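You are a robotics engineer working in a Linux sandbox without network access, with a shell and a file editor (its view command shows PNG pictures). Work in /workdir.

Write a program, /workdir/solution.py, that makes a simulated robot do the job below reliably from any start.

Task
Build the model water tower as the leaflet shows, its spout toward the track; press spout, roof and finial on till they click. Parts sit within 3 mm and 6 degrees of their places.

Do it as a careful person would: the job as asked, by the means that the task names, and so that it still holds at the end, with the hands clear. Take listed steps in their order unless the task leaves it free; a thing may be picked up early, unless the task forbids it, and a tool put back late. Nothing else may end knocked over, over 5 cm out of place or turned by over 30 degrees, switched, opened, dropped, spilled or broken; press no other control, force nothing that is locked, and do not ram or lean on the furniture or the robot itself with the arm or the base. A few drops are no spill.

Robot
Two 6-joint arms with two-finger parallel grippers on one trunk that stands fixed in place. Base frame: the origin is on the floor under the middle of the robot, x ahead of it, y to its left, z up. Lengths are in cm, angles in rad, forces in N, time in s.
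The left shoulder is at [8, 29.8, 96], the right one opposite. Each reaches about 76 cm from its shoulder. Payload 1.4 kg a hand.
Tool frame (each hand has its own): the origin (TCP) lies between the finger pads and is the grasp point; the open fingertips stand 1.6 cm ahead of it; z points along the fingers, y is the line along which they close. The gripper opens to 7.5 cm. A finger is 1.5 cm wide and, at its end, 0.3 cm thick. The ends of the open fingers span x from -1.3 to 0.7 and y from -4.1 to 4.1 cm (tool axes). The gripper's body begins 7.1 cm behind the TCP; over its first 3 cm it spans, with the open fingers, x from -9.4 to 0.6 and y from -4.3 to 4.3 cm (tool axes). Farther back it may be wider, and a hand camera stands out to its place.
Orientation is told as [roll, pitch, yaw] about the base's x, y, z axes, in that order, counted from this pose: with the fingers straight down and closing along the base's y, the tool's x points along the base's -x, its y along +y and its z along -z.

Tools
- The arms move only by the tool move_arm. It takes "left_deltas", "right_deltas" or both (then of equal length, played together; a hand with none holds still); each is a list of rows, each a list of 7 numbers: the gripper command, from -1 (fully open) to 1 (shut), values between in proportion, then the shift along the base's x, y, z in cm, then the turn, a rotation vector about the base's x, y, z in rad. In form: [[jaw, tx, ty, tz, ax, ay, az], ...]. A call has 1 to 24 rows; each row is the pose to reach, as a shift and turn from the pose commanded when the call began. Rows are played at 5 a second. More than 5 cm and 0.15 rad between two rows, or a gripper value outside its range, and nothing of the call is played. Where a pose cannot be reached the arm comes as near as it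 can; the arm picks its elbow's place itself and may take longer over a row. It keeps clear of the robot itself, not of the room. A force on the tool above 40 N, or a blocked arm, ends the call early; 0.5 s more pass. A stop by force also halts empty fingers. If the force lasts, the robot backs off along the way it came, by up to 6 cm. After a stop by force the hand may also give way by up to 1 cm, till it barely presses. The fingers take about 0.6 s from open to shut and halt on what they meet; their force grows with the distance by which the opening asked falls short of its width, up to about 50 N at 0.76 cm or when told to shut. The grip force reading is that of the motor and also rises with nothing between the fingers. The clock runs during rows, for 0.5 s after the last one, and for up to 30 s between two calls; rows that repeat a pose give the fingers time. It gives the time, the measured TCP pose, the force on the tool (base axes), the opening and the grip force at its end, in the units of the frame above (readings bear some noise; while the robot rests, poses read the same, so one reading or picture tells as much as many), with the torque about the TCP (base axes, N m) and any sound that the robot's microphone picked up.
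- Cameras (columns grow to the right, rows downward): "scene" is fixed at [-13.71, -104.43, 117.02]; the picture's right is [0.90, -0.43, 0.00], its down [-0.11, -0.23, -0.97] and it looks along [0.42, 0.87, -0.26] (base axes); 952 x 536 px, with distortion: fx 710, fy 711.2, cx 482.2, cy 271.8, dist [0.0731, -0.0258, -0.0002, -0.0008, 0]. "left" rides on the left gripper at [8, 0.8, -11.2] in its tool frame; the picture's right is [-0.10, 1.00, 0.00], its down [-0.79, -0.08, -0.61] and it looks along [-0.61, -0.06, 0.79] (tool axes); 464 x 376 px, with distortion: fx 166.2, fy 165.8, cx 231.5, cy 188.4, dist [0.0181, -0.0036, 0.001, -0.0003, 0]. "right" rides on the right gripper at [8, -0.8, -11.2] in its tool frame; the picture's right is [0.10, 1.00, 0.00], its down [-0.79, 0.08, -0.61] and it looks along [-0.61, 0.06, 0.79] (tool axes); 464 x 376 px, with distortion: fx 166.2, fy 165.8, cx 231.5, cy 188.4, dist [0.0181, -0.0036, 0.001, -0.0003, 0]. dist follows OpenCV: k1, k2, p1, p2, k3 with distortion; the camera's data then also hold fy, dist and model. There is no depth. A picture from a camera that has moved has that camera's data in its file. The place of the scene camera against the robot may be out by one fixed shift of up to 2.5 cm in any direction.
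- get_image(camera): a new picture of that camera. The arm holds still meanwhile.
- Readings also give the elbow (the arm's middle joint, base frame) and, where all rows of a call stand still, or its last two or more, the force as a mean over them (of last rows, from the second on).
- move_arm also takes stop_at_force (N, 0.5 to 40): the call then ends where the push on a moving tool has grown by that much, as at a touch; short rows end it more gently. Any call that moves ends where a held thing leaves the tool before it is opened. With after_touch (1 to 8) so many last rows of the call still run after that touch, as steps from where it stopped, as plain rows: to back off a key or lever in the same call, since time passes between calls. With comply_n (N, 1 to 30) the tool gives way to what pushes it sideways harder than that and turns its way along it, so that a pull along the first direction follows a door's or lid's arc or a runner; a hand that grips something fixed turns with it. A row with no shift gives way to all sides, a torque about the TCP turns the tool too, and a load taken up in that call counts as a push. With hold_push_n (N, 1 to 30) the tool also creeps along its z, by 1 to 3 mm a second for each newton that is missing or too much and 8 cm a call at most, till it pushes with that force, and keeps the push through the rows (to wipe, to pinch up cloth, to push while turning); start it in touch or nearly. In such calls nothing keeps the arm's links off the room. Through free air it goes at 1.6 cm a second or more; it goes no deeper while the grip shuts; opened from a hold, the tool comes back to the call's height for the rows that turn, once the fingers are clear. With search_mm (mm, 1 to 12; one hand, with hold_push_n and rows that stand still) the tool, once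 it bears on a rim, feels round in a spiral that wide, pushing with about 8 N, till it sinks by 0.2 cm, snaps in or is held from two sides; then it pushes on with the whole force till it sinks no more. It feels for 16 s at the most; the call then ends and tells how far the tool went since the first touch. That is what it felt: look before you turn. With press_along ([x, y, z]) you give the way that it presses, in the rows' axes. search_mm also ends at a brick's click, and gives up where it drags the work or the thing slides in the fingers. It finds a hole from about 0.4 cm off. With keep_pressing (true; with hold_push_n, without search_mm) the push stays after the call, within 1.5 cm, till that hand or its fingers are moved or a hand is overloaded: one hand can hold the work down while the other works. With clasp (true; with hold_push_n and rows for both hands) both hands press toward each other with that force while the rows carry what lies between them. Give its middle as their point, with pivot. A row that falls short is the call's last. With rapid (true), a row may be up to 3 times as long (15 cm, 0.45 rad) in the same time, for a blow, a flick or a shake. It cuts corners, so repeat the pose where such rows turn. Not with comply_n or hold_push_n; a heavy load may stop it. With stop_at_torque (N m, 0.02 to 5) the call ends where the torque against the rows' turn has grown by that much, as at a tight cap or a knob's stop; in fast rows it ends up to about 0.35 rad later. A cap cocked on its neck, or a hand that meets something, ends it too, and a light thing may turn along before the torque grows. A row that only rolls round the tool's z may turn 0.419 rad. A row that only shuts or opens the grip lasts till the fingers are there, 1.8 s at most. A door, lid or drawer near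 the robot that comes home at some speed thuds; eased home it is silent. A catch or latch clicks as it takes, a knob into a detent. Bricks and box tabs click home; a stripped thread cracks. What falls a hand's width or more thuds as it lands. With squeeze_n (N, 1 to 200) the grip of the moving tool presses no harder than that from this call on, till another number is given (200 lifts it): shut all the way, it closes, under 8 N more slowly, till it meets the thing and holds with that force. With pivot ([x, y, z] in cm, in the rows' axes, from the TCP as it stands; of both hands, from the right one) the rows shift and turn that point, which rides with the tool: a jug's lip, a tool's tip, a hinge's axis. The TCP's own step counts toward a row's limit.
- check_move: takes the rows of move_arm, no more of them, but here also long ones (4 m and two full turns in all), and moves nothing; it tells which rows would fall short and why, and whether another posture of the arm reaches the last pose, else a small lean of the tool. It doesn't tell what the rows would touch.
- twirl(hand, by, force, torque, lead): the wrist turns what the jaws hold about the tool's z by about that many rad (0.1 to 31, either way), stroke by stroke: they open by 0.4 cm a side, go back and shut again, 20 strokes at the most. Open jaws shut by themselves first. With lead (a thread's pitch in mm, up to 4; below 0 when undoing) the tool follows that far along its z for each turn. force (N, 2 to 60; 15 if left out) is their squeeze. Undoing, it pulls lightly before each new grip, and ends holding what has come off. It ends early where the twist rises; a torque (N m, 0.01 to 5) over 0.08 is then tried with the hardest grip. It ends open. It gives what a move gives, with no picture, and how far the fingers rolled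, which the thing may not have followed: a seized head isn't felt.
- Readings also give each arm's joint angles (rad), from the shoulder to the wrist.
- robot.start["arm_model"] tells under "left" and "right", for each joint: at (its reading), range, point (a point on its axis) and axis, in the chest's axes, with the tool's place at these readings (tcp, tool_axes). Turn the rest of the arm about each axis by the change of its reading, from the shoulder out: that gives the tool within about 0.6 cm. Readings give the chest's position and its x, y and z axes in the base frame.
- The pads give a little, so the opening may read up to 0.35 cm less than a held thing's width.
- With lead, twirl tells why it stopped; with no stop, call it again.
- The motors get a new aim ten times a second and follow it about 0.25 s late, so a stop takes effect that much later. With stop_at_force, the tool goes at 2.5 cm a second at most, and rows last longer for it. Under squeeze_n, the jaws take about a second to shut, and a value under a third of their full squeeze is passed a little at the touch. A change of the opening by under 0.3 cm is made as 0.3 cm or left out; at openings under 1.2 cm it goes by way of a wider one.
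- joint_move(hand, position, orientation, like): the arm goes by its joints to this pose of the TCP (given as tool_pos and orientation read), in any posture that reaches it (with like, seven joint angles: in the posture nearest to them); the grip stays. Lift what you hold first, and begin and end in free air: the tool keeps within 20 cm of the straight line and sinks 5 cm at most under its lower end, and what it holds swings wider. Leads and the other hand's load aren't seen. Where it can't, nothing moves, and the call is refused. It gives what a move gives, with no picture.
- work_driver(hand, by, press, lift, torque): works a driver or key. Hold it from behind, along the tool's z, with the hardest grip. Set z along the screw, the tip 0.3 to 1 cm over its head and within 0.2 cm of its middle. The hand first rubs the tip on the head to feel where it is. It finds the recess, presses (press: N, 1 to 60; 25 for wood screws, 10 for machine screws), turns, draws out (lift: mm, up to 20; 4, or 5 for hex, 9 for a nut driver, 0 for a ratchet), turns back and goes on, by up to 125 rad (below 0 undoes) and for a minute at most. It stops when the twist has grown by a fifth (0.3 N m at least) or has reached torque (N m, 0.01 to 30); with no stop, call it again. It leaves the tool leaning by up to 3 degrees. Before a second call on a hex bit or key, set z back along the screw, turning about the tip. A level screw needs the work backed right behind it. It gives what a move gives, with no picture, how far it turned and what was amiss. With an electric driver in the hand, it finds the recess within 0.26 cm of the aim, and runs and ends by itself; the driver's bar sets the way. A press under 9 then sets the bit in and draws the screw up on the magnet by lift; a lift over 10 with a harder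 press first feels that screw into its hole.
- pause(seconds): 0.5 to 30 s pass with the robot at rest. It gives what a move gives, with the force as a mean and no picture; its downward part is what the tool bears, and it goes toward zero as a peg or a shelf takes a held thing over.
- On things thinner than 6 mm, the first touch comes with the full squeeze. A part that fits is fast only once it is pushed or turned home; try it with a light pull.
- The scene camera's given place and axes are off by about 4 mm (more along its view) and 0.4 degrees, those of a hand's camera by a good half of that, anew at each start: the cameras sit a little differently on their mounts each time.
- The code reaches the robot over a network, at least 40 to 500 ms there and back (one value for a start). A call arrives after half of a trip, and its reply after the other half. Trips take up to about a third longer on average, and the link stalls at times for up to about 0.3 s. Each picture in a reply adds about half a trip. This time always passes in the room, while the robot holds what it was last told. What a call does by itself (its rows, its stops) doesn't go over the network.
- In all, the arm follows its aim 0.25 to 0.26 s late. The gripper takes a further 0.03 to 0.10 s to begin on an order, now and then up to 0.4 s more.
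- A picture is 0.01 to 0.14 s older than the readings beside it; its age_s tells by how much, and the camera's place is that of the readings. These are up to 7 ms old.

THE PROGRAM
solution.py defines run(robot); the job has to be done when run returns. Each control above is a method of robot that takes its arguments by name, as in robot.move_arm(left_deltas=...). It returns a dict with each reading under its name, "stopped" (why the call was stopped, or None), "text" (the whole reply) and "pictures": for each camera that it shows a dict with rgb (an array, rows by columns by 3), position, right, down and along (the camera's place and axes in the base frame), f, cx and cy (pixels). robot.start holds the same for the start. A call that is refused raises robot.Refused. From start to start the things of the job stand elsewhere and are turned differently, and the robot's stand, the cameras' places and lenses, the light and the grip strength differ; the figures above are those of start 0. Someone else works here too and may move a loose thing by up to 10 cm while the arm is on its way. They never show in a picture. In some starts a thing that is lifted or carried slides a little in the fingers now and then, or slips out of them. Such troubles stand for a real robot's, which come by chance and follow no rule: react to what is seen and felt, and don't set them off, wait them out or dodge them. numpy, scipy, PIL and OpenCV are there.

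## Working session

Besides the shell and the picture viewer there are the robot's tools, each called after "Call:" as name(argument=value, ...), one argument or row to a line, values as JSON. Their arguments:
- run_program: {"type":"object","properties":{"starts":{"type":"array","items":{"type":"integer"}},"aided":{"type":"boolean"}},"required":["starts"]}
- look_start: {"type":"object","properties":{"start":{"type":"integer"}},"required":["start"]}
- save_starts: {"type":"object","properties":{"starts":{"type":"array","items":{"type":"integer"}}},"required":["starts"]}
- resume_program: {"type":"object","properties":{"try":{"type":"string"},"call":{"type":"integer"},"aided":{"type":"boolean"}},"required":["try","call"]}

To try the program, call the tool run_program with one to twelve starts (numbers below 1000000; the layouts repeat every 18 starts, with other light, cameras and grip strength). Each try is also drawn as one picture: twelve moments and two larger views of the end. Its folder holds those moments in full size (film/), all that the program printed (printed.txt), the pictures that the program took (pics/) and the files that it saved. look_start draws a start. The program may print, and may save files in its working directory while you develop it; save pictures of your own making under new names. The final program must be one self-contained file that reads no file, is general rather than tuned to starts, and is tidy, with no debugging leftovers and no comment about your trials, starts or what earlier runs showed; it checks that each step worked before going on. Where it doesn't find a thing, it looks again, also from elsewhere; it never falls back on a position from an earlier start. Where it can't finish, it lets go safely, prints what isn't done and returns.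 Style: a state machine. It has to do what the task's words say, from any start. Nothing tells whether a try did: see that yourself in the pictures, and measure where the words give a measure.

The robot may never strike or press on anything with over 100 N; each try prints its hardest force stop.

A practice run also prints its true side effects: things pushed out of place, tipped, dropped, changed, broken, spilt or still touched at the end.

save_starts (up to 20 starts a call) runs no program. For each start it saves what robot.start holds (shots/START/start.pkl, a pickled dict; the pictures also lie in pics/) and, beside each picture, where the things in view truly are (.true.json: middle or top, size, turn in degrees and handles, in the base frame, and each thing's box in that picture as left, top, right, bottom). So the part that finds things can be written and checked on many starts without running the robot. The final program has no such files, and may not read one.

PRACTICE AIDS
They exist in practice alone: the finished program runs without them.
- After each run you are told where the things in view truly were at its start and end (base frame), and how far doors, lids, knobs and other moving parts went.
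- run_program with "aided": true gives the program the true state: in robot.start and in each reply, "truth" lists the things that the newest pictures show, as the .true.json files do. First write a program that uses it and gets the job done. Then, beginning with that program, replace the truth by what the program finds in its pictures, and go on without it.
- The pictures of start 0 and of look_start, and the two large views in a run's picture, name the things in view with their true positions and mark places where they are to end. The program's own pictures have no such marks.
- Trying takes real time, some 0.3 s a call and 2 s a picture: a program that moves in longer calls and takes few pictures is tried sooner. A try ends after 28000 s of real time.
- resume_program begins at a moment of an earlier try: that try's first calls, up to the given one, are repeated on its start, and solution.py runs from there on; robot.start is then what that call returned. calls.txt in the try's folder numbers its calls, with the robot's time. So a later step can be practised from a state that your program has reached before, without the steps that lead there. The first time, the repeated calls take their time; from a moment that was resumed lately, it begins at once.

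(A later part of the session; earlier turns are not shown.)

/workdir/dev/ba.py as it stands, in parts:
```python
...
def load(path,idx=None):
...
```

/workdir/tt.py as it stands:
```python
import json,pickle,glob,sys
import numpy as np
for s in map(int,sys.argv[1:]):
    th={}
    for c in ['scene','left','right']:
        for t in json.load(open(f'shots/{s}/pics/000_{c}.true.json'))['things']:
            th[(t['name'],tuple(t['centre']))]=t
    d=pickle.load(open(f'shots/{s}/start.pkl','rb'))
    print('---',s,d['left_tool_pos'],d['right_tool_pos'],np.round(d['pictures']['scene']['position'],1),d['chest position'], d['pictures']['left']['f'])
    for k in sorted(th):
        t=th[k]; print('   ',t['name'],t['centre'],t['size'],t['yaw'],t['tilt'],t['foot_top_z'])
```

```bash
cd /workdir; python tt.py 0 1 2 3 4 5 6 7 8 9 10 11 12 13 14 15 16 17
```

```text
--- 0 [36.1, 26.51, 96.46] [29.08, -41.45, 96.52] [ -13.7 -104.4  117. ] [-0.0, 0.01, 96.01] 166.2
    frost casing [36.3, -27.0, 73.0] [2.0, 2.0, 6.9] -117.0 90 [72.0, 74.0]
    roof finial [51.3, 37.0, 73.2] [1.3, 1.3, 2.3] 170.0 90 [72.6, 73.9]
    tank parts rack [47.5, 36.6, 72.8] [19.0, 22.0, 1.6] -84.0 0 [72.0, 73.6]
    tank platform [42.0, 38.1, 74.2] [5.8, 7.7, 1.7] -98.0 12 [72.6, 75.8]
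    tank roof [37.9, 26.2, 74.3] [5.9, 5.9, 3.5] 69.0 0 [72.6, 76.1]
    tower ladder [52.5, -18.5, 79.2] [2.0, 0.8, 12.8] -90.0 0 [72.8, 85.6]
    trestle bent [42.5, -8.5, 76.6] [5.2, 0.8, 7.6] -90.0 0 [72.8, 80.4]
    trestle bent [52.5, -8.5, 76.6] [5.2, 0.8, 7.6] -90.0 0 [72.8, 80.4]
    trestle parts rack [47.5, -13.0, 72.8] [19.0, 22.0, 1.6] -90.0 0 [72.0, 73.6]
    water spout [53.1, 29.2, 73.2] [1.2, 4.2, 3.3] -66.0 90 [72.6, 73.8]
    water tank [51.0, 43.3, 75.1] [5.6, 5.5, 5.0] -146.0 0 [72.6, 77.6]
    water tower footing [56.7, 13.3, 73.0] [15.0, 16.0, 2.0] -81.0 0 [72.0, 74.0]
--- 1 [34.57, 19.1, 94.23] [28.02, -43.3, 100.7] [-10.  -70.2 119.4] [-0.01, 0.01, 95.98] 166.2
    frost casing [41.8, -21.4, 76.1] [2.0, 2.0, 6.9] -133.0 0 [72.6, 79.5]
    roof finial [44.1, 18.6, 72.6] [1.3, 1.3, 2.3] -138.0 90 [71.9, 73.4]
    tank parts rack [52.5, 31.0, 72.8] [19.0, 22.0, 1.6] -90.0 0 [72.0, 73.6]
    tank platform [40.9, 41.6, 73.6] [5.8, 7.7, 1.7] -91.0 17 [72.0, 75.3]
    tank roof [52.2, 23.0, 74.3] [5.9, 5.9, 3.5] 123.0 0 [72.6, 76.1]
    tower ladder [52.3, -23.6, 79.2] [2.0, 0.8, 12.8] -88.0 0 [72.8, 85.6]
    trestle bent [42.1, -13.9, 76.6] [5.2, 0.8, 7.6] -88.0 0 [72.8, 80.4]
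    trestle bent [52.1, -13.6, 76.6] [5.2, 0.8, 7.6] -88.0 0 [72.8, 80.4]
    trestle parts rack [47.2, -18.3, 72.8] [19.0, 22.0, 1.6] -88.0 0 [72.0, 73.6]
    water spout [60.3, 41.3, 72.8] [1.2, 4.2, 3.3] 142.0 90 [72.0, 73.6]
    water tank [61.7, 34.2, 75.1] [5.6, 5.5, 5.0] 103.0 0 [72.6, 77.6]
    water tower footing [48.0, 6.1, 73.0] [15.0, 16.0, 2.0] 76.0 0 [72.0, 74.0]
--- 2 [29.02, 41.41, 97.6] [34.5, -24.66, 94.2] [ 12.7 -79.3 109.5] [0.0, 0.01, 95.98] 166.2
    frost casing [37.8, -33.9, 76.1] [2.0, 2.0, 6.9] 97.0 0 [72.6, 79.5]
    tank parts rack [45.5, 15.0, 72.8] [19.0, 22.0, 1.6] -106.0 0 [72.0, 73.6]
    tank platform [40.8, 22.8, 74.4] [5.8, 7.7, 1.7] 88.0 0 [73.6, 75.3]
    tank roof [39.6, 5.6, 74.2] [5.9, 5.9, 3.5] 79.0 11 [71.8, 76.5]
    tower ladder [47.5, -38.5, 79.2] [2.0, 0.8, 12.8] -90.0 0 [72.8, 85.6]
    trestle bent [37.5, -28.5, 76.6] [5.2, 0.8, 7.6] -90.0 0 [72.8, 80.4]
    trestle bent [47.5, -28.5, 76.6] [5.2, 0.8, 7.6] -90.0 0 [72.8, 80.4]
    trestle parts rack [42.5, -33.0, 72.8] [19.0, 22.0, 1.6] -90.0 0 [72.0, 73.6]
    water spout [47.0, 21.6, 73.2] [1.2, 4.2, 3.3] -126.0 90 [72.6, 73.8]
    water tank [52.8, 18.1, 75.1] [5.6, 5.5, 5.0] -106.0 0 [72.6, 77.6]
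    water tower footing [40.4, -8.3, 73.0] [15.0, 16.0, 2.0] -103.0 0 [72.0, 74.0]
--- 3 [31.28, 12.03, 98.9] [38.08, -18.36, 94.23] [ 21.  -78.6 115.1] [-0.0, -0.0, 96.01] 166.2
    frost casing [26.1, -32.5, 76.1] [2.0, 2.0, 6.9] 137.0 0 [72.6, 79.5]
    roof finial [38.2, 27.4, 73.2] [1.3, 1.3, 2.3] 40.0 90 [72.5, 74.0]
    tank parts rack [36.4, 23.4, 72.8] [19.0, 22.0, 1.6] -102.0 0 [72.0, 73.6]
    tank platform [28.0, 31.9, 74.1] [5.8, 7.7, 1.7] 3.0 20 [72.0, 76.1]
    tank roof [45.8, 12.2, 74.3] [5.9, 5.9, 3.5] -69.0 15 [71.5, 77.1]
    tower ladder [41.3, -33.2, 79.2] [2.0, 0.8, 12.8] -89.0 0 [72.8, 85.6]
    trestle bent [31.2, -23.4, 76.6] [5.2, 0.8, 7.6] -89.0 0 [72.8, 80.4]
    trestle bent [41.2, -23.2, 76.6] [5.2, 0.8, 7.6] -89.0 0 [72.8, 80.4]
    trestle parts rack [36.2, -27.8, 72.8] [19.0, 22.0, 1.6] -89.0 0 [72.0, 73.6]
    water spout [28.5, 24.1, 73.2] [1.2, 4.2, 3.3] -141.0 90 [72.6, 73.8]
    water tank [43.5, 27.0, 75.1] [5.6, 5.5, 5.0] -102.0 0 [72.6, 77.6]
    water tower footing [43.9, -6.9, 73.0] [15.0, 16.0, 2.0] 93.0 0 [72.0, 74.0]
    water tower leaflet [66.3, -4.6, 85.3] [42.0, 19.3, 26.5] -89.0 0 [72.0, 98.5]
--- 4 [32.58, 6.91, 94.25] [30.56, -24.99, 99.84] [ 21.9 -85.1 103.4] [-0.01, 0.01, 96.01] 166.2
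    frost casing [43.3, -34.7, 76.1] [2.0, 2.0, 6.9] -96.0 0 [72.6, 79.5]
    roof finial [31.7, 24.3, 73.2] [1.3, 1.3, 2.3] 54.0 90 [72.5, 74.0]
    tank parts rack [41.2, 13.8, 72.8] [19.0, 22.0, 1.6] -98.0 0 [72.0, 73.6]
    tank platform [41.0, 25.0, 73.7] [5.8, 7.7, 1.7] -25.0 13 [72.0, 75.4]
    tank roof [30.8, 4.9, 74.2] [5.9, 5.9, 3.5] 4.0 13 [71.7, 76.7]
    tower ladder [42.8, -38.4, 79.2] [2.0, 0.8, 12.8] -88.0 0 [72.8, 85.6]
    trestle bent [32.4, -28.9, 76.6] [5.2, 0.8, 7.6] -88.0 0 [72.8, 80.4]
    trestle bent [42.4, -28.4, 76.6] [5.2, 0.8, 7.6] -88.0 0 [72.8, 80.4]
    trestle parts rack [37.6, -33.1, 72.8] [19.0, 22.0, 1.6] -88.0 0 [72.0, 73.6]
    water spout [47.2, 15.8, 73.2] [1.2, 4.2, 3.3] -86.0 90 [72.6, 73.8]
    water tank [49.3, 25.1, 74.8] [5.6, 5.5, 5.0] 83.0 6 [72.0, 77.6]
    water tower footing [31.5, -9.4, 73.0] [15.0, 16.0, 2.0] -167.0 0 [72.0, 74.0]
    water tower leaflet [69.0, -7.2, 85.3] [42.0, 19.3, 26.5] -86.0 0 [72.0, 98.5]
--- 5 [35.53, 23.15, 94.22] [31.8, -10.29, 94.22] [ 19.4 -69.4 121.8] [-0.01, -0.0, 96.0] 166.2
    frost casing [56.2, -20.8, 73.0] [2.0, 2.0, 6.9] 100.0 90 [72.0, 74.0]
    roof finial [38.1, 20.4, 72.6] [1.3, 1.3, 2.3] -73.0 90 [71.7, 73.6]
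    tank parts rack [39.9, 30.9, 72.8] [19.0, 22.0, 1.6] -89.0 0 [72.0, 73.6]
    tank platform [32.4, 37.6, 74.4] [5.8, 7.7, 1.7] 132.0 0 [73.6, 75.3]
    tank roof [31.1, 20.4, 74.2] [5.9, 5.9, 3.5] 10.0 13 [71.8, 76.7]
    tower ladder [45.9, -23.7, 79.2] [2.0, 0.8, 12.8] -89.0 0 [72.8, 85.6]
    trestle bent [35.7, -13.8, 76.6] [5.2, 0.8, 7.6] -89.0 0 [72.8, 80.4]
    trestle bent [45.7, -13.7, 76.6] [5.2, 0.8, 7.6] -89.0 0 [72.8, 80.4]
    trestle parts rack [40.8, -18.3, 72.8] [19.0, 22.0, 1.6] -89.0 0 [72.0, 73.6]
    water spout [34.5, 28.5, 73.2] [1.2, 4.2, 3.3] -61.0 90 [72.6, 73.8]
    water tank [48.6, 37.2, 75.1] [5.6, 5.5, 5.0] 179.0 0 [72.6, 77.6]
    water tower footing [53.0, 10.0, 73.0] [15.0, 16.0, 2.0] -173.0 0 [72.0, 74.0]
--- 6 [23.24, 49.68, 94.23] [28.26, -42.57, 98.09] [ -6.5 -71.4 121.8] [0.0, 0.01, 96.0] 166.2
    frost casing [40.0, -19.6, 76.1] [2.0, 2.0, 6.9] 75.0 0 [72.6, 79.5]
    roof finial [45.8, 37.4, 73.2] [1.3, 1.3, 2.3] 114.0 90 [72.5, 74.0]
    tank parts rack [42.5, 31.0, 72.8] [19.0, 22.0, 1.6] -90.0 0 [72.0, 73.6]
    tank platform [31.0, 40.2, 73.4] [5.8, 7.7, 1.7] 146.0 7 [72.0, 74.8]
    tank roof [54.4, 26.1, 74.2] [5.9, 5.9, 3.5] 161.0 12 [71.7, 76.7]
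    tower ladder [53.2, -23.6, 79.2] [2.0, 0.8, 12.8] -92.0 0 [72.8, 85.6]
    trestle bent [43.5, -13.3, 76.6] [5.2, 0.8, 7.6] -92.0 0 [72.8, 80.4]
    trestle bent [53.5, -13.6, 76.6] [5.2, 0.8, 7.6] -92.0 0 [72.8, 80.4]
    trestle parts rack [48.4, -17.9, 72.8] [19.0, 22.0, 1.6] -92.0 0 [72.0, 73.6]
    water spout [36.0, 24.0, 73.2] [1.2, 4.2, 3.3] 106.0 90 [72.6, 73.8]
    water tank [51.9, 41.5, 75.0] [5.6, 5.5, 5.0] 57.0 10 [71.8, 78.1]
    water tower footing [47.3, 8.7, 73.0] [15.0, 16.0, 2.0] -10.0 0 [72.0, 74.0]
--- 7 [35.61, 16.99, 94.22] [25.98, -45.99, 101.72] [   1.7 -120.5  119.3] [0.0, 0.01, 96.0] 166.2
    frost casing [37.9, -24.0, 76.1] [2.0, 2.0, 6.9] -62.0 0 [72.6, 79.5]
    roof finial [37.7, 36.6, 72.6] [1.3, 1.3, 2.3] 23.0 90 [72.0, 73.3]
    tank parts rack [37.5, 26.0, 72.8] [19.0, 22.0, 1.6] -90.0 0 [72.0, 73.6]
    tank platform [27.4, 30.4, 74.1] [5.8, 7.7, 1.7] -81.0 17 [72.0, 76.2]
    tank roof [48.9, 15.7, 74.2] [5.9, 5.9, 3.5] -23.0 12 [71.6, 76.8]
    tower ladder [44.0, -28.0, 79.2] [2.0, 0.8, 12.8] -86.0 0 [72.8, 85.6]
    trestle bent [33.4, -18.8, 76.6] [5.2, 0.8, 7.6] -86.0 0 [72.8, 80.4]
    trestle bent [43.3, -18.1, 76.6] [5.2, 0.8, 7.6] -86.0 0 [72.8, 80.4]
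    trestle parts rack [38.7, -22.9, 72.8] [19.0, 22.0, 1.6] -86.0 0 [72.0, 73.6]
    water spout [36.0, 15.6, 73.2] [1.2, 4.2, 3.3] -116.0 90 [72.6, 73.8]
    water tank [49.9, 33.3, 74.9] [5.6, 5.5, 5.0] 169.0 9 [71.9, 77.9]
    water tower footing [34.5, 0.5, 73.0] [15.0, 16.0, 2.0] -66.0 0 [72.0, 74.0]
    water tower leaflet [65.7, 8.8, 85.3] [42.0, 19.3, 26.5] -85.0 0 [72.0, 98.5]
--- 8 [36.89, 14.53, 94.2] [30.55, -13.61, 101.85] [  0.6 -75.2 103.2] [0.01, 0.01, 96.01] 166.2
    frost casing [54.4, -29.7, 73.0] [2.0, 2.0, 6.9] 139.0 90 [72.0, 74.0]
    roof finial [47.9, 16.8, 73.2] [1.3, 1.3, 2.3] 105.0 90 [72.4, 74.1]
    tank parts rack [41.0, 25.4, 72.8] [19.0, 22.0, 1.6] -88.0 0 [72.0, 73.6]
    tank platform [37.3, 27.1, 74.1] [5.8, 7.7, 1.7] -116.0 14 [72.6, 75.7]
    tank roof [29.2, 15.1, 74.1] [5.9, 5.9, 3.5] -68.0 11 [71.8, 76.5]
    tower ladder [42.5, -28.5, 79.2] [2.0, 0.8, 12.8] -90.0 0 [72.8, 85.6]
    trestle bent [32.5, -18.5, 76.6] [5.2, 0.8, 7.6] -90.0 0 [72.8, 80.4]
    trestle bent [42.5, -18.5, 76.6] [5.2, 0.8, 7.6] -90.0 0 [72.8, 80.4]
    trestle parts rack [37.5, -23.0, 72.8] [19.0, 22.0, 1.6] -90.0 0 [72.0, 73.6]
    water spout [25.4, 34.8, 72.6] [1.2, 4.2, 3.3] -96.0 90 [72.0, 73.2]
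    water tank [46.5, 36.9, 74.9] [5.6, 5.5, 5.0] 19.0 8 [71.9, 77.8]
    water tower footing [45.0, 1.9, 73.0] [15.0, 16.0, 2.0] -68.0 0 [72.0, 74.0]
    water tower leaflet [71.3, 6.7, 85.3] [42.0, 19.3, 26.5] -86.0 0 [72.0, 98.5]
--- 9 [29.32, 15.97, 98.38] [33.98, -50.95, 94.12] [ -2.7 -82.2 115.2] [0.02, 0.0, 96.01] 166.2
    frost casing [45.9, -24.4, 76.1] [2.0, 2.0, 6.9] 138.0 0 [72.6, 79.5]
    roof finial [31.5, 18.7, 73.2] [1.3, 1.3, 2.3] 67.0 90 [72.4, 74.1]
    tank parts rack [42.5, 26.0, 72.8] [19.0, 22.0, 1.6] -90.0 0 [72.0, 73.6]
    tank platform [38.6, 36.9, 73.8] [5.8, 7.7, 1.7] -40.0 14 [72.0, 75.5]
    tank roof [45.1, 19.6, 74.3] [5.9, 5.9, 3.5] -121.0 0 [72.6, 76.1]
    tower ladder [47.5, -28.5, 79.2] [2.0, 0.8, 12.8] -90.0 0 [72.8, 85.6]
    trestle bent [37.5, -18.5, 76.6] [5.2, 0.8, 7.6] -90.0 0 [72.8, 80.4]
    trestle bent [47.5, -18.5, 76.6] [5.2, 0.8, 7.6] -90.0 0 [72.8, 80.4]
    trestle parts rack [42.5, -23.0, 72.8] [19.0, 22.0, 1.6] -90.0 0 [72.0, 73.6]
    water spout [33.3, 23.4, 73.2] [1.2, 4.2, 3.3] -166.0 90 [72.6, 73.8]
    water tank [54.2, 28.7, 75.0] [5.6, 5.5, 5.0] 16.0 12 [71.9, 78.1]
    water tower footing [54.5, 3.4, 73.0] [15.0, 16.0, 2.0] 132.0 0 [72.0, 74.0]
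--- 10 [34.87, 18.56, 94.22] [26.13, -46.41, 98.4] [ -8.3 -81.6 111.4] [-0.01, 0.0, 95.98] 166.2
    frost casing [36.9, -25.5, 76.1] [2.0, 2.0, 6.9] 174.0 0 [72.6, 79.5]
    roof finial [35.4, 15.4, 72.6] [1.3, 1.3, 2.3] -149.0 90 [71.9, 73.4]
    tank parts rack [48.7, 26.3, 72.8] [19.0, 22.0, 1.6] -88.0 0 [72.0, 73.6]
    tank platform [36.4, 30.9, 73.8] [5.8, 7.7, 1.7] -130.0 11 [72.0, 75.6]
    tank roof [44.0, 15.8, 74.2] [5.9, 5.9, 3.5] -99.0 13 [71.7, 76.7]
    tower ladder [50.5, -28.4, 79.2] [2.0, 0.8, 12.8] -91.0 0 [72.8, 85.6]
    trestle bent [40.6, -18.3, 76.6] [5.2, 0.8, 7.6] -91.0 0 [72.8, 80.4]
    trestle bent [50.6, -18.4, 76.6] [5.2, 0.8, 7.6] -91.0 0 [72.8, 80.4]
    trestle parts rack [45.6, -22.8, 72.8] [19.0, 22.0, 1.6] -91.0 0 [72.0, 73.6]
    water spout [55.8, 23.7, 73.2] [1.2, 4.2, 3.3] -121.0 90 [72.6, 73.8]
    water tank [57.0, 30.1, 75.1] [5.6, 5.5, 5.0] -107.0 0 [72.6, 77.6]
    water tower footing [51.0, -0.2, 73.0] [15.0, 16.0, 2.0] -34.0 0 [72.0, 74.0]
--- 11 [30.51, 13.97, 97.42] [30.63, -13.27, 98.12] [  0.6 -59.6 117.7] [0.0, 0.01, 96.0] 166.2
    frost casing [40.2, -20.6, 76.1] [2.0, 2.0, 6.9] -22.0 0 [72.6, 79.5]
    roof finial [48.5, 31.3, 73.2] [1.3, 1.3, 2.3] -4.0 90 [72.5, 74.0]
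    tank parts rack [42.5, 30.1, 72.8] [19.0, 22.0, 1.6] -85.0 0 [72.0, 73.6]
    tank platform [54.9, 21.5, 73.4] [5.8, 7.7, 1.7] -26.0 10 [72.0, 74.7]
    tank roof [43.4, 20.8, 74.3] [5.9, 5.9, 3.5] 109.0 0 [72.6, 76.1]
    tower ladder [47.5, -23.5, 79.2] [2.0, 0.8, 12.8] -90.0 0 [72.8, 85.6]
    trestle bent [37.5, -13.5, 76.6] [5.2, 0.8, 7.6] -90.0 0 [72.8, 80.4]
    trestle bent [47.5, -13.5, 76.6] [5.2, 0.8, 7.6] -90.0 0 [72.8, 80.4]
    trestle parts rack [42.5, -18.0, 72.8] [19.0, 22.0, 1.6] -90.0 0 [72.0, 73.6]
    water spout [41.0, 38.8, 73.5] [1.2, 4.2, 3.3] 95.0 80 [72.0, 75.0]
    water tank [50.3, 38.5, 75.1] [5.6, 5.5, 5.0] -43.0 0 [72.6, 77.6]
    water tower footing [40.5, 6.6, 73.0] [15.0, 16.0, 2.0] -3.0 0 [72.0, 74.0]
--- 12 [32.1, 9.4, 96.69] [37.79, -23.13, 94.2] [   6.2 -108.3  133.3] [0.0, 0.0, 96.01] 166.2
    frost casing [41.3, -32.1, 76.1] [2.0, 2.0, 6.9] -21.0 0 [72.6, 79.5]
    roof finial [41.6, 17.5, 73.2] [1.3, 1.3, 2.3] 109.0 90 [72.4, 74.1]
    tank parts rack [42.5, 21.0, 72.8] [19.0, 22.0, 1.6] -90.0 0 [72.0, 73.6]
    tank platform [31.0, 31.5, 73.7] [5.8, 7.7, 1.7] 33.0 12 [72.0, 75.3]
    tank roof [51.7, 12.9, 74.3] [5.9, 5.9, 3.5] -107.0 0 [72.6, 76.1]
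    tower ladder [46.1, -33.5, 79.2] [2.0, 0.8, 12.8] -93.0 0 [72.8, 85.6]
    trestle bent [36.6, -23.0, 76.6] [5.2, 0.8, 7.6] -93.0 0 [72.8, 80.4]
    trestle bent [46.6, -23.5, 76.6] [5.2, 0.8, 7.6] -93.0 0 [72.8, 80.4]
    trestle parts rack [41.4, -27.7, 72.8] [19.0, 22.0, 1.6] -93.0 0 [72.0, 73.6]
    water spout [45.4, 24.1, 73.2] [1.2, 4.2, 3.3] 75.0 90 [72.6, 73.8]
    water tank [52.8, 25.0, 75.1] [5.6, 5.5, 5.0] 58.0 0 [72.6, 77.6]
    water tower footing [54.5, -4.8, 73.0] [15.0, 16.0, 2.0] -82.0 0 [72.0, 74.0]
--- 13 [34.42, 19.43, 94.21] [32.63, -6.89, 94.24] [ 32.8 -71.5 106.5] [-0.01, -0.0, 95.99] 166.2
    frost casing [34.8, -19.7, 76.1] [2.0, 2.0, 6.9] -54.0 0 [72.6, 79.5]
    roof finial [33.6, 40.5, 73.1] [1.3, 1.3, 2.3] 91.0 0 [72.0, 74.3]
    tank parts rack [42.8, 30.4, 72.8] [19.0, 22.0, 1.6] -85.0 0 [72.0, 73.6]
    tank platform [34.1, 26.1, 73.4] [5.8, 7.7, 1.7] -24.0 0 [72.6, 74.3]
    tank roof [55.1, 25.7, 74.2] [5.9, 5.9, 3.5] -166.0 12 [71.8, 76.6]
    tower ladder [47.5, -23.5, 79.2] [2.0, 0.8, 12.8] -90.0 0 [72.8, 85.6]
    trestle bent [37.5, -13.5, 76.6] [5.2, 0.8, 7.6] -90.0 0 [72.8, 80.4]
    trestle bent [47.5, -13.5, 76.6] [5.2, 0.8, 7.6] -90.0 0 [72.8, 80.4]
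    trestle parts rack [42.5, -18.0, 72.8] [19.0, 22.0, 1.6] -90.0 0 [72.0, 73.6]
    water spout [46.4, 39.1, 73.2] [1.2, 4.2, 3.3] 162.0 90 [72.6, 73.8]
    water tank [55.2, 38.8, 74.8] [5.6, 5.5, 5.0] -124.0 7 [71.9, 77.8]
    water tower footing [39.2, 7.2, 73.0] [15.0, 16.0, 2.0] -95.0 0 [72.0, 74.0]
    water tower leaflet [75.0, 0.6, 85.3] [42.0, 19.3, 26.5] -86.0 0 [72.0, 98.5]
--- 14 [31.62, 11.16, 94.19] [34.85, -18.47, 94.2] [ 18.6 -73.2 103.1] [-0.02, -0.01, 96.0] 166.2
    frost casing [45.8, -9.9, 73.3] [2.0, 2.0, 6.9] 90.0 95 [72.0, 74.6]
    roof finial [31.7, 6.3, 72.6] [1.3, 1.3, 2.3] 120.0 90 [72.0, 73.3]
    tank parts rack [42.5, 26.0, 72.8] [19.0, 22.0, 1.6] -90.0 0 [72.0, 73.6]
    tank platform [30.9, 23.2, 73.4] [5.8, 7.7, 1.7] -13.0 8 [72.0, 74.7]
    tank roof [46.4, 20.2, 74.3] [5.9, 5.9, 3.5] -38.0 0 [72.6, 76.1]
    tower ladder [45.8, -28.1, 79.2] [2.0, 0.8, 12.8] -91.0 0 [72.8, 85.6]
    trestle bent [35.9, -18.0, 76.6] [5.2, 0.8, 7.6] -91.0 0 [72.8, 80.4]
    trestle bent [45.9, -18.1, 76.6] [5.2, 0.8, 7.6] -91.0 0 [72.8, 80.4]
    trestle parts rack [40.9, -22.6, 72.8] [19.0, 22.0, 1.6] -91.0 0 [72.0, 73.6]
    water spout [47.4, 37.0, 72.7] [1.2, 4.2, 3.3] 90.0 86 [71.4, 74.0]
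    water tank [55.0, 35.6, 74.9] [5.6, 5.5, 5.0] -29.0 9 [71.8, 78.0]
    water tower footing [51.1, 3.1, 73.0] [15.0, 16.0, 2.0] -33.0 0 [72.0, 74.0]
--- 15 [36.81, 14.32, 94.19] [24.62, -48.03, 100.02] [  -9.8 -115.6  113.2] [-0.01, -0.0, 96.0] 166.2
    frost casing [56.0, -32.3, 76.1] [2.0, 2.0, 6.9] 47.0 0 [72.6, 79.5]
    roof finial [45.5, 10.0, 72.6] [1.3, 1.3, 2.3] -18.0 90 [72.0, 73.3]
    tank parts rack [45.4, 22.7, 72.8] [19.0, 22.0, 1.6] -81.0 0 [72.0, 73.6]
    tank platform [55.1, 22.6, 73.4] [5.8, 7.7, 1.7] 17.0 0 [72.6, 74.3]
    tank roof [37.4, 10.6, 74.2] [5.9, 5.9, 3.5] -101.0 11 [71.7, 76.6]
    tower ladder [52.5, -33.5, 79.2] [2.0, 0.8, 12.8] -90.0 0 [72.8, 85.6]
    trestle bent [42.5, -23.5, 76.6] [5.2, 0.8, 7.6] -90.0 0 [72.8, 80.4]
    trestle bent [52.5, -23.5, 76.6] [5.2, 0.8, 7.6] -90.0 0 [72.8, 80.4]
    trestle parts rack [47.5, -28.0, 72.8] [19.0, 22.0, 1.6] -90.0 0 [72.0, 73.6]
    water spout [44.9, 15.8, 73.2] [1.2, 4.2, 3.3] 1.0 90 [72.6, 73.8]
    water tank [59.3, 31.6, 74.5] [5.6, 5.5, 5.0] -14.0 0 [72.0, 77.0]
    water tower footing [59.8, -2.1, 73.0] [15.0, 16.0, 2.0] -10.0 0 [72.0, 74.0]
--- 16 [33.2, 21.64, 94.18] [27.2, -2.56, 94.2] [ -75.5 -212.2  196.6] [0.01, -0.01, 96.0] 166.2
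    frost casing [37.3, -3.5, 73.0] [2.0, 2.0, 6.9] -168.0 90 [72.0, 74.0]
    roof finial [27.4, 30.5, 72.6] [1.3, 1.3, 2.3] -58.0 90 [71.7, 73.6]
    tank parts rack [41.2, 31.8, 72.8] [19.0, 22.0, 1.6] -101.0 0 [72.0, 73.6]
    tank platform [31.6, 40.3, 73.9] [5.8, 7.7, 1.7] -68.0 13 [72.0, 75.9]
    tank roof [43.6, 25.2, 74.3] [5.9, 5.9, 3.5] 164.0 0 [72.6, 76.1]
    tower ladder [43.6, -23.1, 79.2] [2.0, 0.8, 12.8] -88.0 0 [72.8, 85.6]
    trestle bent [33.2, -13.5, 76.6] [5.2, 0.8, 7.6] -88.0 0 [72.8, 80.4]
    trestle bent [43.2, -13.1, 76.6] [5.2, 0.8, 7.6] -88.0 0 [72.8, 80.4]
    trestle parts rack [38.4, -17.8, 72.8] [19.0, 22.0, 1.6] -88.0 0 [72.0, 73.6]
    water spout [31.8, 29.0, 73.2] [1.2, 4.2, 3.3] -10.0 90 [72.6, 73.8]
    water tank [49.8, 33.2, 75.1] [5.6, 5.5, 5.0] -136.0 0 [72.6, 77.6]
    water tower footing [31.1, 10.2, 73.0] [15.0, 16.0, 2.0] -2.0 0 [72.0, 74.0]
--- 17 [32.35, 22.65, 98.37] [27.11, -3.8, 98.08] [  2.5 -69.8 106. ] [0.01, -0.02, 96.0] 166.2
    frost casing [31.7, -26.9, 76.1] [2.0, 2.0, 6.9] -12.0 0 [72.6, 79.5]
    roof finial [35.5, 22.0, 73.2] [1.3, 1.3, 2.3] 11.0 90 [72.4, 74.1]
    tank parts rack [32.9, 30.5, 72.8] [19.0, 22.0, 1.6] -84.0 0 [72.0, 73.6]
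    tank platform [26.0, 31.9, 74.1] [5.8, 7.7, 1.7] 45.0 10 [72.6, 75.7]
    tank roof [35.8, 31.7, 74.3] [5.9, 5.9, 3.5] 78.0 0 [72.6, 76.1]
    tower ladder [37.8, -23.9, 79.2] [2.0, 0.8, 12.8] -90.0 0 [72.8, 85.6]
    trestle bent [27.7, -13.9, 76.6] [5.2, 0.8, 7.6] -90.0 0 [72.8, 80.4]
    trestle bent [37.7, -13.9, 76.6] [5.2, 0.8, 7.6] -90.0 0 [72.8, 80.4]
    trestle parts rack [32.7, -18.4, 72.8] [19.0, 22.0, 1.6] -90.0 0 [72.0, 73.6]
    water spout [27.7, 23.2, 73.2] [1.2, 4.2, 3.3] -98.0 90 [72.6, 73.8]
    water tank [44.4, 37.7, 74.9] [5.6, 5.5, 5.0] 75.0 10 [71.9, 78.0]
    water tower footing [33.5, 6.7, 73.0] [15.0, 16.0, 2.0] 153.0 0 [72.0, 74.0]
    water tower leaflet [65.6, -3.6, 85.3] [42.0, 19.3, 26.5] -90.0 0 [72.0, 98.5]
```

```bash
cd /workdir/dev; cat t7.py t8.py; python -c "
import pickle,numpy as np
np.set_printoptions(precision=3,suppress=True,linewidth=200)
d=pickle.load(open('/workdir/shots/0/start.pkl','rb'))
for k,v in d['arm_model']['left'].items(): print(k,np.array(v))
print([k for k in d])
print(d['text'][:1500])
"; ls /workdir/runs/005_start4 /workdir/runs/006_start4
```

```text
from ba import *
vs,objs=pickle.load(open('ba6.pkl','rb'))
d=pickle.load(open('/workdir/shots/4/start.pkl','rb')); chest=pose(np.array(d['chest axes']).T,d['chest position'])
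for h in ('left','right'):
    k=Kinematics(d['arm_model'][h],chest)
    for v in vs:
        if v.e['hand']!=h: continue
        e=v.e; Tt=v.T@inv(v.mount); g=gap(e['T'],Tt); R=e['T'][:3,:3]
        print(v.i,g[:3].round(2),np.degrees(g[3:]).round(2),'tool',(g[:3]@R).round(2),np.degrees(g[3:]@R).round(2),'dq',np.degrees(k.inverse(Tt)-k.inverse(e['T'])).round(1),e['q'].round(1))
from ba import *
ims=[]
for s in (0,2,3,4,7,9,13,15):
    d=pickle.load(open(f'/workdir/shots/{s}/start.pkl','rb'))
    k=3
    y,x=np.meshgrid(np.arange(85,-70,-1/k),np.arange(115,5,-1/k)); g=np.stack([x,y,x*0+72],-1)
    v=View(d['pictures']['scene'])
    im=cv2.remap(v.rgb,v.project(g).astype(np.float32),None,cv2.INTER_LINEAR)
    for yy in range(-60,81,20): cv2.line(im,((85-yy)*k,0),((85-yy)*k,999),(0,200,200) if yy else (255,0,0),1)
    for xx in range(20,111,20): cv2.line(im,(0,(115-xx)*k),(999,(115-xx)*k),(0,200,200),1)
    th={t['name']:t for c in ('scene','left','right') for t in json.load(open(f'/workdir/shots/{s}/pics/000_{c}.true.json'))['things']}
    cv2.putText(im,'%d %s'%(s,th['tank parts rack']['centre'][:2]),(4,18),0,0.6,(255,255,0),2)
    ims.append(im)
sheet(ims,4)
at [0.102 0.282 0.    1.562 1.292 1.573 0.1  ]
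range [[-2.583  3.019]
 [-1.536  2.059]
 [ 0.     0.   ]
 [ 0.035  3.054]
 [-1.536  1.536]
 [ 0.035  3.107]
 [-2.059  2.059]]
point [[ 6.   30.   -4.09]
 [ 7.99 29.79  0.  ]
 [ 7.99 29.79  0.  ]
 [15.31 29.04 25.35]
 [40.39 26.48 24.52]
 [44.35 26.07 17.14]
 [40.44 26.48 13.59]]
axis [[ 0.     0.    -1.   ]
 [ 0.102  0.995  0.   ]
 [ 0.     0.     0.   ]
 [ 0.102  0.995  0.   ]
 [ 0.102  0.995  0.   ]
 [ 0.995 -0.102  0.005]
 [-0.005 -0.002  1.   ]]
slides [False False False False False False False]
tcp [36.11 26.52  0.47]
tool_axes [[-1.     0.002 -0.005]
 [ 0.002  1.     0.002]
 [ 0.005  0.002 -1.   ]]
['stopped', 'text', 'time_s', 'left_tool_pos', 'left_orientation', 'left_force', 'left_wrist_torque', 'left_grip_width', 'left_grasp_force', 'left_joint angles', 'left_elbow', 'right_tool_pos', 'right_orientation', 'right_force', 'right_wrist_torque', 'right_grip_width', 'right_grasp_force', 'right_joint angles', 'right_elbow', 'chest position', 'chest axes', 'pictures', 'arm_model']
time_s: 0.0
left_tool_pos: [36.1, 26.51, 96.46]
left_orientation: [0.002, -0.005, -0.001]
left_force: [-0.4, -0.9, 0.3]
left_wrist_torque: [0.05, -0.03, -0.02]
left_grip_width: 7.51
left_grasp_force: 0.0
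left_joint angles: [0.101, 0.283, 0.0, 1.562, 1.293, 1.573, 0.099]
left_elbow: [15.3, 29.0, 121.4]
right_tool_pos: [29.08, -41.45, 96.52]
right_orientation: [-0.009, -0.002, -0.004]
right_force: [0.0, -0.1, 0.3]
right_wrist_torque: [-0.04, 0.0, -0.04]
right_grip_width: 7.51
right_grasp_force: 0.2
right_joint angles: [-0.391, 0.094, 0.0, 1.785, 1.257, 1.578, -0.389]
right_elbow: [10.1, -31.68, 122.29]
chest position: [-0.0, 0.01, 96.01]
chest axes: [[1.0, -0.0002, 0.0], [0.0002, 1.0, 0.0], [0.0, 0.0, 1.0]]
/workdir/runs/005_start4:
calls.txt
film
film.png
log.pkl
pics
printed.txt
solution.py

/workdir/runs/006_start4:
calls.txt
film
film.png
log.pkl
pics
printed.txt
solution.py
```

```bash
cd /workdir/dev; python t7.py
```

```text
14 [-0.05  0.21  0.19] [-0.86 -3.06  0.32] tool [ 0.07  0.21 -0.19] [ 0.51 -3.13 -0.39] dq [-0.5 -3.1  4.6 -4.6 -0.5 -0.2] [0.1 0.7 1.6 0.8 1.6 0. ]
15 [-0.14  0.04  0.35] [ 0.06 -3.24  0.21] tool [ 0.03  0.16 -0.35] [ 2.84 -1.56 -0.25] dq [-0.1 -3.3  4.4 -4.4 -0.1  0.1] [-0.   0.6  1.8  0.8  1.6  1. ]
16 [0.21 0.04 0.25] [-1.48 -2.82  0.38] tool [-0.02  0.21 -0.25] [-2.34 -2.15 -0.45] dq [-0.4 -2.4  3.1 -3.9 -0.6 -0. ] [ 0.3  0.6  1.8  0.7  1.6 -1. ]
17 [-0.08  0.13  0.53] [ 0.6  -3.11  0.22] tool [-0.04  0.07 -0.54] [3.15 0.06 0.42] dq [-0.3 -3.   3.5 -3.6 -0.  -0.1] [-0.2  0.5  2.   0.6  1.4  1.6]
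18 [ 0.17 -0.31  0.34] [-1.89 -2.33  0.29] tool [-0.14  0.3  -0.37] [-2.8  -0.69 -0.88] dq [ 0.  -1.9  2.1 -3.  -0.7  0.4] [ 0.4  0.5  2.1  0.5  1.8 -1.6]
19 [-0.21  0.22  0.67] [-0.77 -3.03 -0.05] tool [-0.12  0.2  -0.7 ] [ 0.39 -3.09 -0.2 ] dq [-0.6 -2.8  3.6 -3.8 -0.6 -0.3] [ 0.1  0.4  2.3 -0.   1.6  0. ]
20 [-0.26 -0.04  0.46] [-1.04 -2.93  0.13] tool [-0.02  0.14 -0.51] [ 2.28 -1.58 -1.41] dq [-0.  -2.8  3.8 -3.9 -0.3  0.3] [0.2 0.4 2.2 0.2 2.  0.8]
21 [0.1  0.35 0.64] [-0.59 -3.06  0.02] tool [-0.12  0.31 -0.66] [-1.82 -2.36  0.93] dq [-0.9 -2.4  2.8 -3.2 -0.8 -0.7] [ 0.   0.4  2.2  0.2  1.2 -0.8]
22 [-0.11  0.26  0.14] [-0.72 -2.99  0.33] tool [ 0.13  0.26 -0.13] [ 0.46 -3.04 -0.41] dq [-0.5 -4.8  8.4 -6.7 -0.4 -0.1] [0.1 1.1 0.9 1.2 1.6 0. ]
23 [-0.15  0.01  0.3 ] [ 0.08 -2.94  0.25] tool [ 0.06  0.15 -0.3 ] [ 2.61 -1.36 -0.28] dq [-0.  -3.7  5.8 -5.1 -0.   0.2] [-0.   0.9  1.2  1.   1.6  1.1]
24 [0.23 0.19 0.26] [-1.35 -2.8   0.46] tool [ 0.12  0.29 -0.25] [-2.29 -2.09 -0.52] dq [-0.6 -2.8  4.2 -4.4 -0.7 -0.1] [ 0.2  0.9  1.3  1.   1.6 -1. ]
25 [-0.1   0.07  0.55] [ 0.48 -2.97  0.1 ] tool [ 0.02  0.1  -0.55] [2.96 0.24 0.51] dq [-0.1 -3.1  4.1 -4.  -0.  -0. ] [-0.2  0.7  1.6  0.8  1.4  1.6]
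26 [ 0.22 -0.11  0.41] [-1.65 -1.99  0.36] tool [ 0.07  0.26 -0.4 ] [-2.36 -0.69 -0.87] dq [-0.3 -1.8  1.9 -2.6 -0.8  0.1] [ 0.4  0.7  1.7  0.7  1.8 -1.6]
27 [-0.26  0.15  0.7 ] [-0.61 -3.09 -0.22] tool [-0.1   0.14 -0.74] [ 0.4  -3.14 -0.03] dq [-0.3 -3.   4.2 -4.3 -0.5 -0.3] [0.1 0.5 1.9 0.2 1.6 0. ]
28 [-0.32 -0.07  0.53] [-0.53 -2.99  0.31] tool [-0.    0.16 -0.6 ] [ 1.92 -1.89 -1.42] dq [ 0.2 -3.   4.4 -4.2  0.2  0.5] [0.2 0.6 1.8 0.4 2.  0.8]
29 [0.07 0.41 0.62] [-0.54 -2.96  0.08] tool [-0.06  0.32 -0.67] [-1.74 -2.31  0.84] dq [-0.8 -2.4  3.2 -3.6 -0.7 -0.5] [ 0.   0.6  1.8  0.4  1.2 -0.8]
30 [-0.14 -0.03  0.05] [-1.31 -2.66  0.19] tool [ 0.13 -0.07 -0.05] [ 0.46 -2.92 -0.27] dq [-0.1 -4.3  7.8 -6.4 -0.4  0.1] [0.3 1.1 0.9 1.1 1.6 0. ]
31 [-0.2  -0.19  0.23] [-0.71 -2.92  0.17] tool [ 0.27  0.05 -0.23] [ 2.71 -1.28 -0.21] dq [ 0.2 -3.6  6.  -5.4 -0.2  0.4] [0.2 0.9 1.3 1.  1.6 1.1]
32 [ 0.13 -0.15  0.22] [-1.82 -2.4   0.37] tool [-0.16  0.12 -0.22] [-2.26 -1.98 -0.44] dq [-0.1 -2.6  4.1 -4.4 -0.5  0.3] [ 0.5  0.9  1.3  0.9  1.6 -1. ]
33 [-0.12 -0.11  0.45] [-0.19 -2.69  0.26] tool [ 0.19  0.14 -0.42] [2.68 0.25 0.29] dq [ 0.2 -2.8  4.  -4.  -0.   0.4] [0.1 0.8 1.6 0.8 1.4 1.7]
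34 [ 0.09 -0.39  0.28] [-2.07 -1.93  0.33] tool [-0.2   0.31 -0.32] [-2.66 -0.53 -0.89] dq [ 0.1 -1.7  2.4 -3.3 -0.6  0.5] [ 0.6  0.7  1.7  0.7  1.8 -1.6]
35 [-0.24 -0.01  0.59] [-1.19 -2.66 -0.18] tool [-0.09 -0.08 -0.63] [ 0.39 -2.89 -0.04] dq [-0.  -2.5  3.9 -4.3 -0.3 -0. ] [0.3 0.6 1.9 0.1 1.6 0. ]
36 [-0.33 -0.16  0.41] [-1.5  -2.55  0.01] tool [ 0.12  0.02 -0.54] [ 2.22 -1.52 -1.23] dq [ 0.2 -2.7  4.3 -4.4 -0.3  0.4] [0.4 0.7 1.8 0.4 2.  0.8]
37 [0.07 0.11 0.53] [-1.13 -2.7  -0.02] tool [-0.19  0.11 -0.49] [-1.65 -2.25  0.9 ] dq [-0.3 -2.2  3.4 -4.  -0.5 -0.2] [ 0.3  0.7  1.8  0.3  1.2 -0.8]
38 [-0.26 -0.36 -0.07] [-2.35 -1.88  0.28] tool [-0.07 -0.44  0.06] [ 0.4  -2.97 -0.34] dq [ 0.5 -2.4  3.9 -4.5 -0.3  0.7] [0.8 0.7 1.6 0.8 1.6 0. ]
39 [-0.39 -0.42  0.13] [-1.76 -2.3   0.19] tool [ 0.53 -0.21 -0.13] [ 2.56 -1.34 -0.23] dq [ 0.8 -2.6  3.8 -4.1 -0.1  1. ] [0.6 0.6 1.8 0.8 1.6 1.1]
40 [-0.21 -0.67  0.07] [-2.5  -1.16  0.4 ] tool [-0.7   0.06 -0.07] [-2.02 -1.86 -0.46] dq [ 0.6 -1.4  1.9 -3.2 -0.4  1. ] [ 1.   0.6  1.8  0.7  1.6 -1. ]
41 [-0.34 -0.46  0.42] [-0.81 -2.61  0.37] tool [ 0.63  0.13 -0.3 ] [ 2.73 -0.36  0.16] dq [ 1.2 -2.8  3.2 -3.4  0.4  1.6] [0.5 0.5 2.  0.6 1.4 1.6]
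42 [-0.42 -0.89  0.17] [-2.59 -0.37  0.45] tool [-0.74  0.6  -0.3 ] [-2.33 -0.84 -0.95] dq [ 1.  -0.8  0.6 -2.  -0.7  1.5] [ 1.1  0.4  2.1  0.7  1.8 -1.6]
43 [-0.43 -0.36  0.49] [-2.18 -1.9   0.05] tool [-0.18 -0.55 -0.47] [ 0.2  -2.88 -0.21] dq [ 1.  -2.4  2.8 -3.2  0.4  1. ] [0.8 0.2 2.3 0.2 1.6 0. ]
44 [-0.65 -0.46  0.3 ] [-2.3  -1.52  0.14] tool [ 0.45 -0.42 -0.59] [ 2.01 -1.41 -1.26] dq [ 1.3 -2.2  2.7 -2.6  0.2  1.6] [0.9 0.3 2.2 0.4 2.  0.9]
45 [-0.11 -0.4   0.46] [-1.97 -1.92  0.07] tool [-0.57 -0.11 -0.22] [-1.69 -2.02  0.8 ] dq [ 0.5 -2.1  2.3 -3.2 -0.   0.7] [ 0.7  0.3  2.2  0.3  1.2 -0.8]
46 [-0.04  0.09  0.21] [-1.01 -3.1   0.36] tool [ 0.06  0.09 -0.21] [ 0.41 -3.22 -0.45] dq [-0.4 -3.1  3.5 -3.6 -0.4  0. ] [0.2 0.4 2.  0.7 1.6 0. ]
47 [ 0.61 -0.35  0.24] [3.01 2.55 1.46] tool [-0.04 -0.7  -0.26] [-3.76 -1.14 -1.49] dq [ 2.2  2.6 -4.4  4.6  2.8  3.8] [-0.   0.3  2.2  0.7  1.6  1. ]
48 [ 0.14 -0.08  0.26] [-1.95 -2.54  0.36] tool [-0.1   0.13 -0.25] [-2.14 -2.37 -0.42] dq [-0.4 -2.6  2.5 -2.9 -0.7 -0. ] [ 0.4  0.3  2.2  0.6  1.6 -1. ]
49 [-0.09  0.17  0.46] [ 0.71 -3.27  0.2 ] tool [-0.08  0.08 -0.48] [ 3.31 -0.27  0.46] dq [-0.5 -3.5  2.9 -2.7 -0.1 -0.3] [-0.2  0.2  2.4  0.6  1.4  1.5]
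50 [-0.12 -0.78  0.14] [-1.11 -2.65  0.28] tool [-0.7   0.29 -0.27] [-2.74  0.36 -0.83] dq [ 2.1 -1.2  1.4 -2.5  0.8  2.4] [ 0.6  0.2  2.4  0.5  1.8 -1.5]
51 [-0.02  0.01 -0.28] [-0.84 -3.44  0.61] tool [-0.09 -0.    0.26] [ 0.4  -3.51 -0.64] dq [-0.2 -3.2  4.6 -5.  -0.2  0.3] [0.2 0.9 1.5 1.2 1.6 0. ]
52 [-0.25  0.16  0.7 ] [-0.94 -3.02  0.11] tool [-0.09  0.12 -0.74] [ 0.28 -3.14 -0.3 ] dq [-0.5 -4.2  3.  -2.  -0.5 -0.2] [ 0.2 -0.   2.6  0.   1.6  0. ]
53 [-0.34 -0.28  0.46] [-1.34 -2.85 -0.02] tool [ 0.17 -0.03 -0.62] [ 2.41 -1.55 -1.3 ] dq [ 0.6 -3.6  3.1 -2.3 -0.2  0.8] [0.3 0.1 2.5 0.3 2.  0.9]
54 [0.1  0.3  0.56] [-0.83 -3.12  0.08] tool [-0.1   0.25 -0.58] [-1.92 -2.43  0.91] dq [-1.2 -3.1  2.4 -2.2 -0.9 -0.9] [ 0.1  0.   2.6  0.2  1.2 -0.8]
0 [ 0.06  0.03 -0.11] [-0.64  0.22 -0.61] tool [-0.06 -0.01  0.11] [0.36 0.57 0.61] dq [ 0.1  0.7 -0.9  0.7  0.4  0.7] [0.7 0.7 1.7 0.8 1.6 0. ]
1 [-0.11 -0.25 -0.11] [-1.    0.24 -0.78] tool [0.24 0.14 0.11] [-0.35  0.97  0.78] dq [ 0.   0.5 -0.4  0.8  0.5  0.8] [ 0.8  0.6  1.8  0.7  1.6 -0.8]
2 [-0.   -0.56 -0.11] [-0.93  0.43 -0.72] tool [0.3  0.47 0.11] [-1.01  0.14  0.72] dq [-0.5  0.3 -0.   0.7  0.3  0.2] [ 0.9  0.4  2.1  0.6  1.6 -1.7]
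3 [ 0.04 -0.52 -0.16] [-0.71 -0.01 -0.7 ] tool [0.25 0.42 0.26] [-0.78  0.38  0.49] dq [-0.4  0.2  0.4  0.2  0.3  0.4] [ 1.1  0.4  2.1  0.8  1.9 -1.4]
4 [-0.07 -0.07 -0.1 ] [-0.68  0.93 -0.56] tool [0.12 0.04 0.05] [-0.28  0.96  0.8 ] dq [ 0.1  0.7 -0.8  1.2  0.3  0.6] [ 0.6  0.2  2.3  0.3  1.3 -0.6]
5 [ 0.07  0.26 -0.02] [ 0.05  0.56 -0.72] tool [-0.08  0.25  0.03] [-0.01  0.54  0.73] dq [ 0.4  0.7 -0.7  0.6  0.   1.1] [ 0.   0.2  1.9  0.9  1.5 -0. ]
6 [-0.1   0.23  0.03] [-0.12  0.69 -0.68] tool [-0.06  0.24 -0.02] [-0.25  0.61  0.72] dq [ 0.4  0.5 -0.6  0.7  0.1  1.1] [ 0.1  0.2  1.9  0.9  1.5 -0.5]
7 [-0.35 -0.03  0.12] [-0.42  0.73 -0.66] tool [ 0.03  0.35 -0.12] [-0.66  0.43  0.73] dq [ 0.2 -0.  -0.2  0.9  0.2  0.9] [ 0.2  0.1  2.1  1.   1.5 -1.3]
8 [ 0.03  0.28 -0.09] [ 0.43  0.6  -0.63] tool [0.02 0.28 0.1 ] [-0.03  0.57  0.78] dq [ 0.6  0.7 -0.4  0.3  0.3  1.3] [ 0.  -0.4  2.6  0.4  1.5 -0. ]
9 [-0.13  0.33 -0.08] [ 0.37  0.98 -0.68] tool [-0.    0.35  0.1 ] [-0.31  0.63  1.03] dq [ 0.8  0.3 -0.2  0.4  0.4  1.5] [-0.2 -0.3  2.5  0.5  1.2 -0.6]
10 [ 0.17  0.38 -0.13] [ 0.53  0.75 -0.46] tool [-0.07  0.41  0.15] [-0.31  0.83  0.51] dq [ 0.4  1.2 -1.6  1.2 -0.3  0.9] [-0.2  0.6  1.1  1.3  1.5 -0. ]
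11 [ 0.43  0.21 -0.15] [ 0.42  0.83 -0.53] tool [-0.03  0.47  0.16] [0.54 0.78 0.5 ] dq [ 0.4  1.9 -2.6  1.6 -0.1  0.9] [-0.3  0.6  1.3  1.2  1.6  0.7]
12 [ 0.16  0.17 -0.14] [ 0.8   0.77 -0.68] tool [0.   0.2  0.18] [-0.03  0.91  0.93] dq [ 0.3  1.  -1.   0.9  0.1  1.1] [-0.3 -0.1  2.2  0.3  1.5 -0. ]
13 [-0.05  0.37 -0.02] [ 0.82  1.04 -0.61] tool [-0.06  0.36  0.08] [-0.5   0.64  1.21] dq [ 0.5  0.3 -0.5  0.9  0.3  1.3] [-0.4  0.   2.1  0.6  1.1 -0.7]
```

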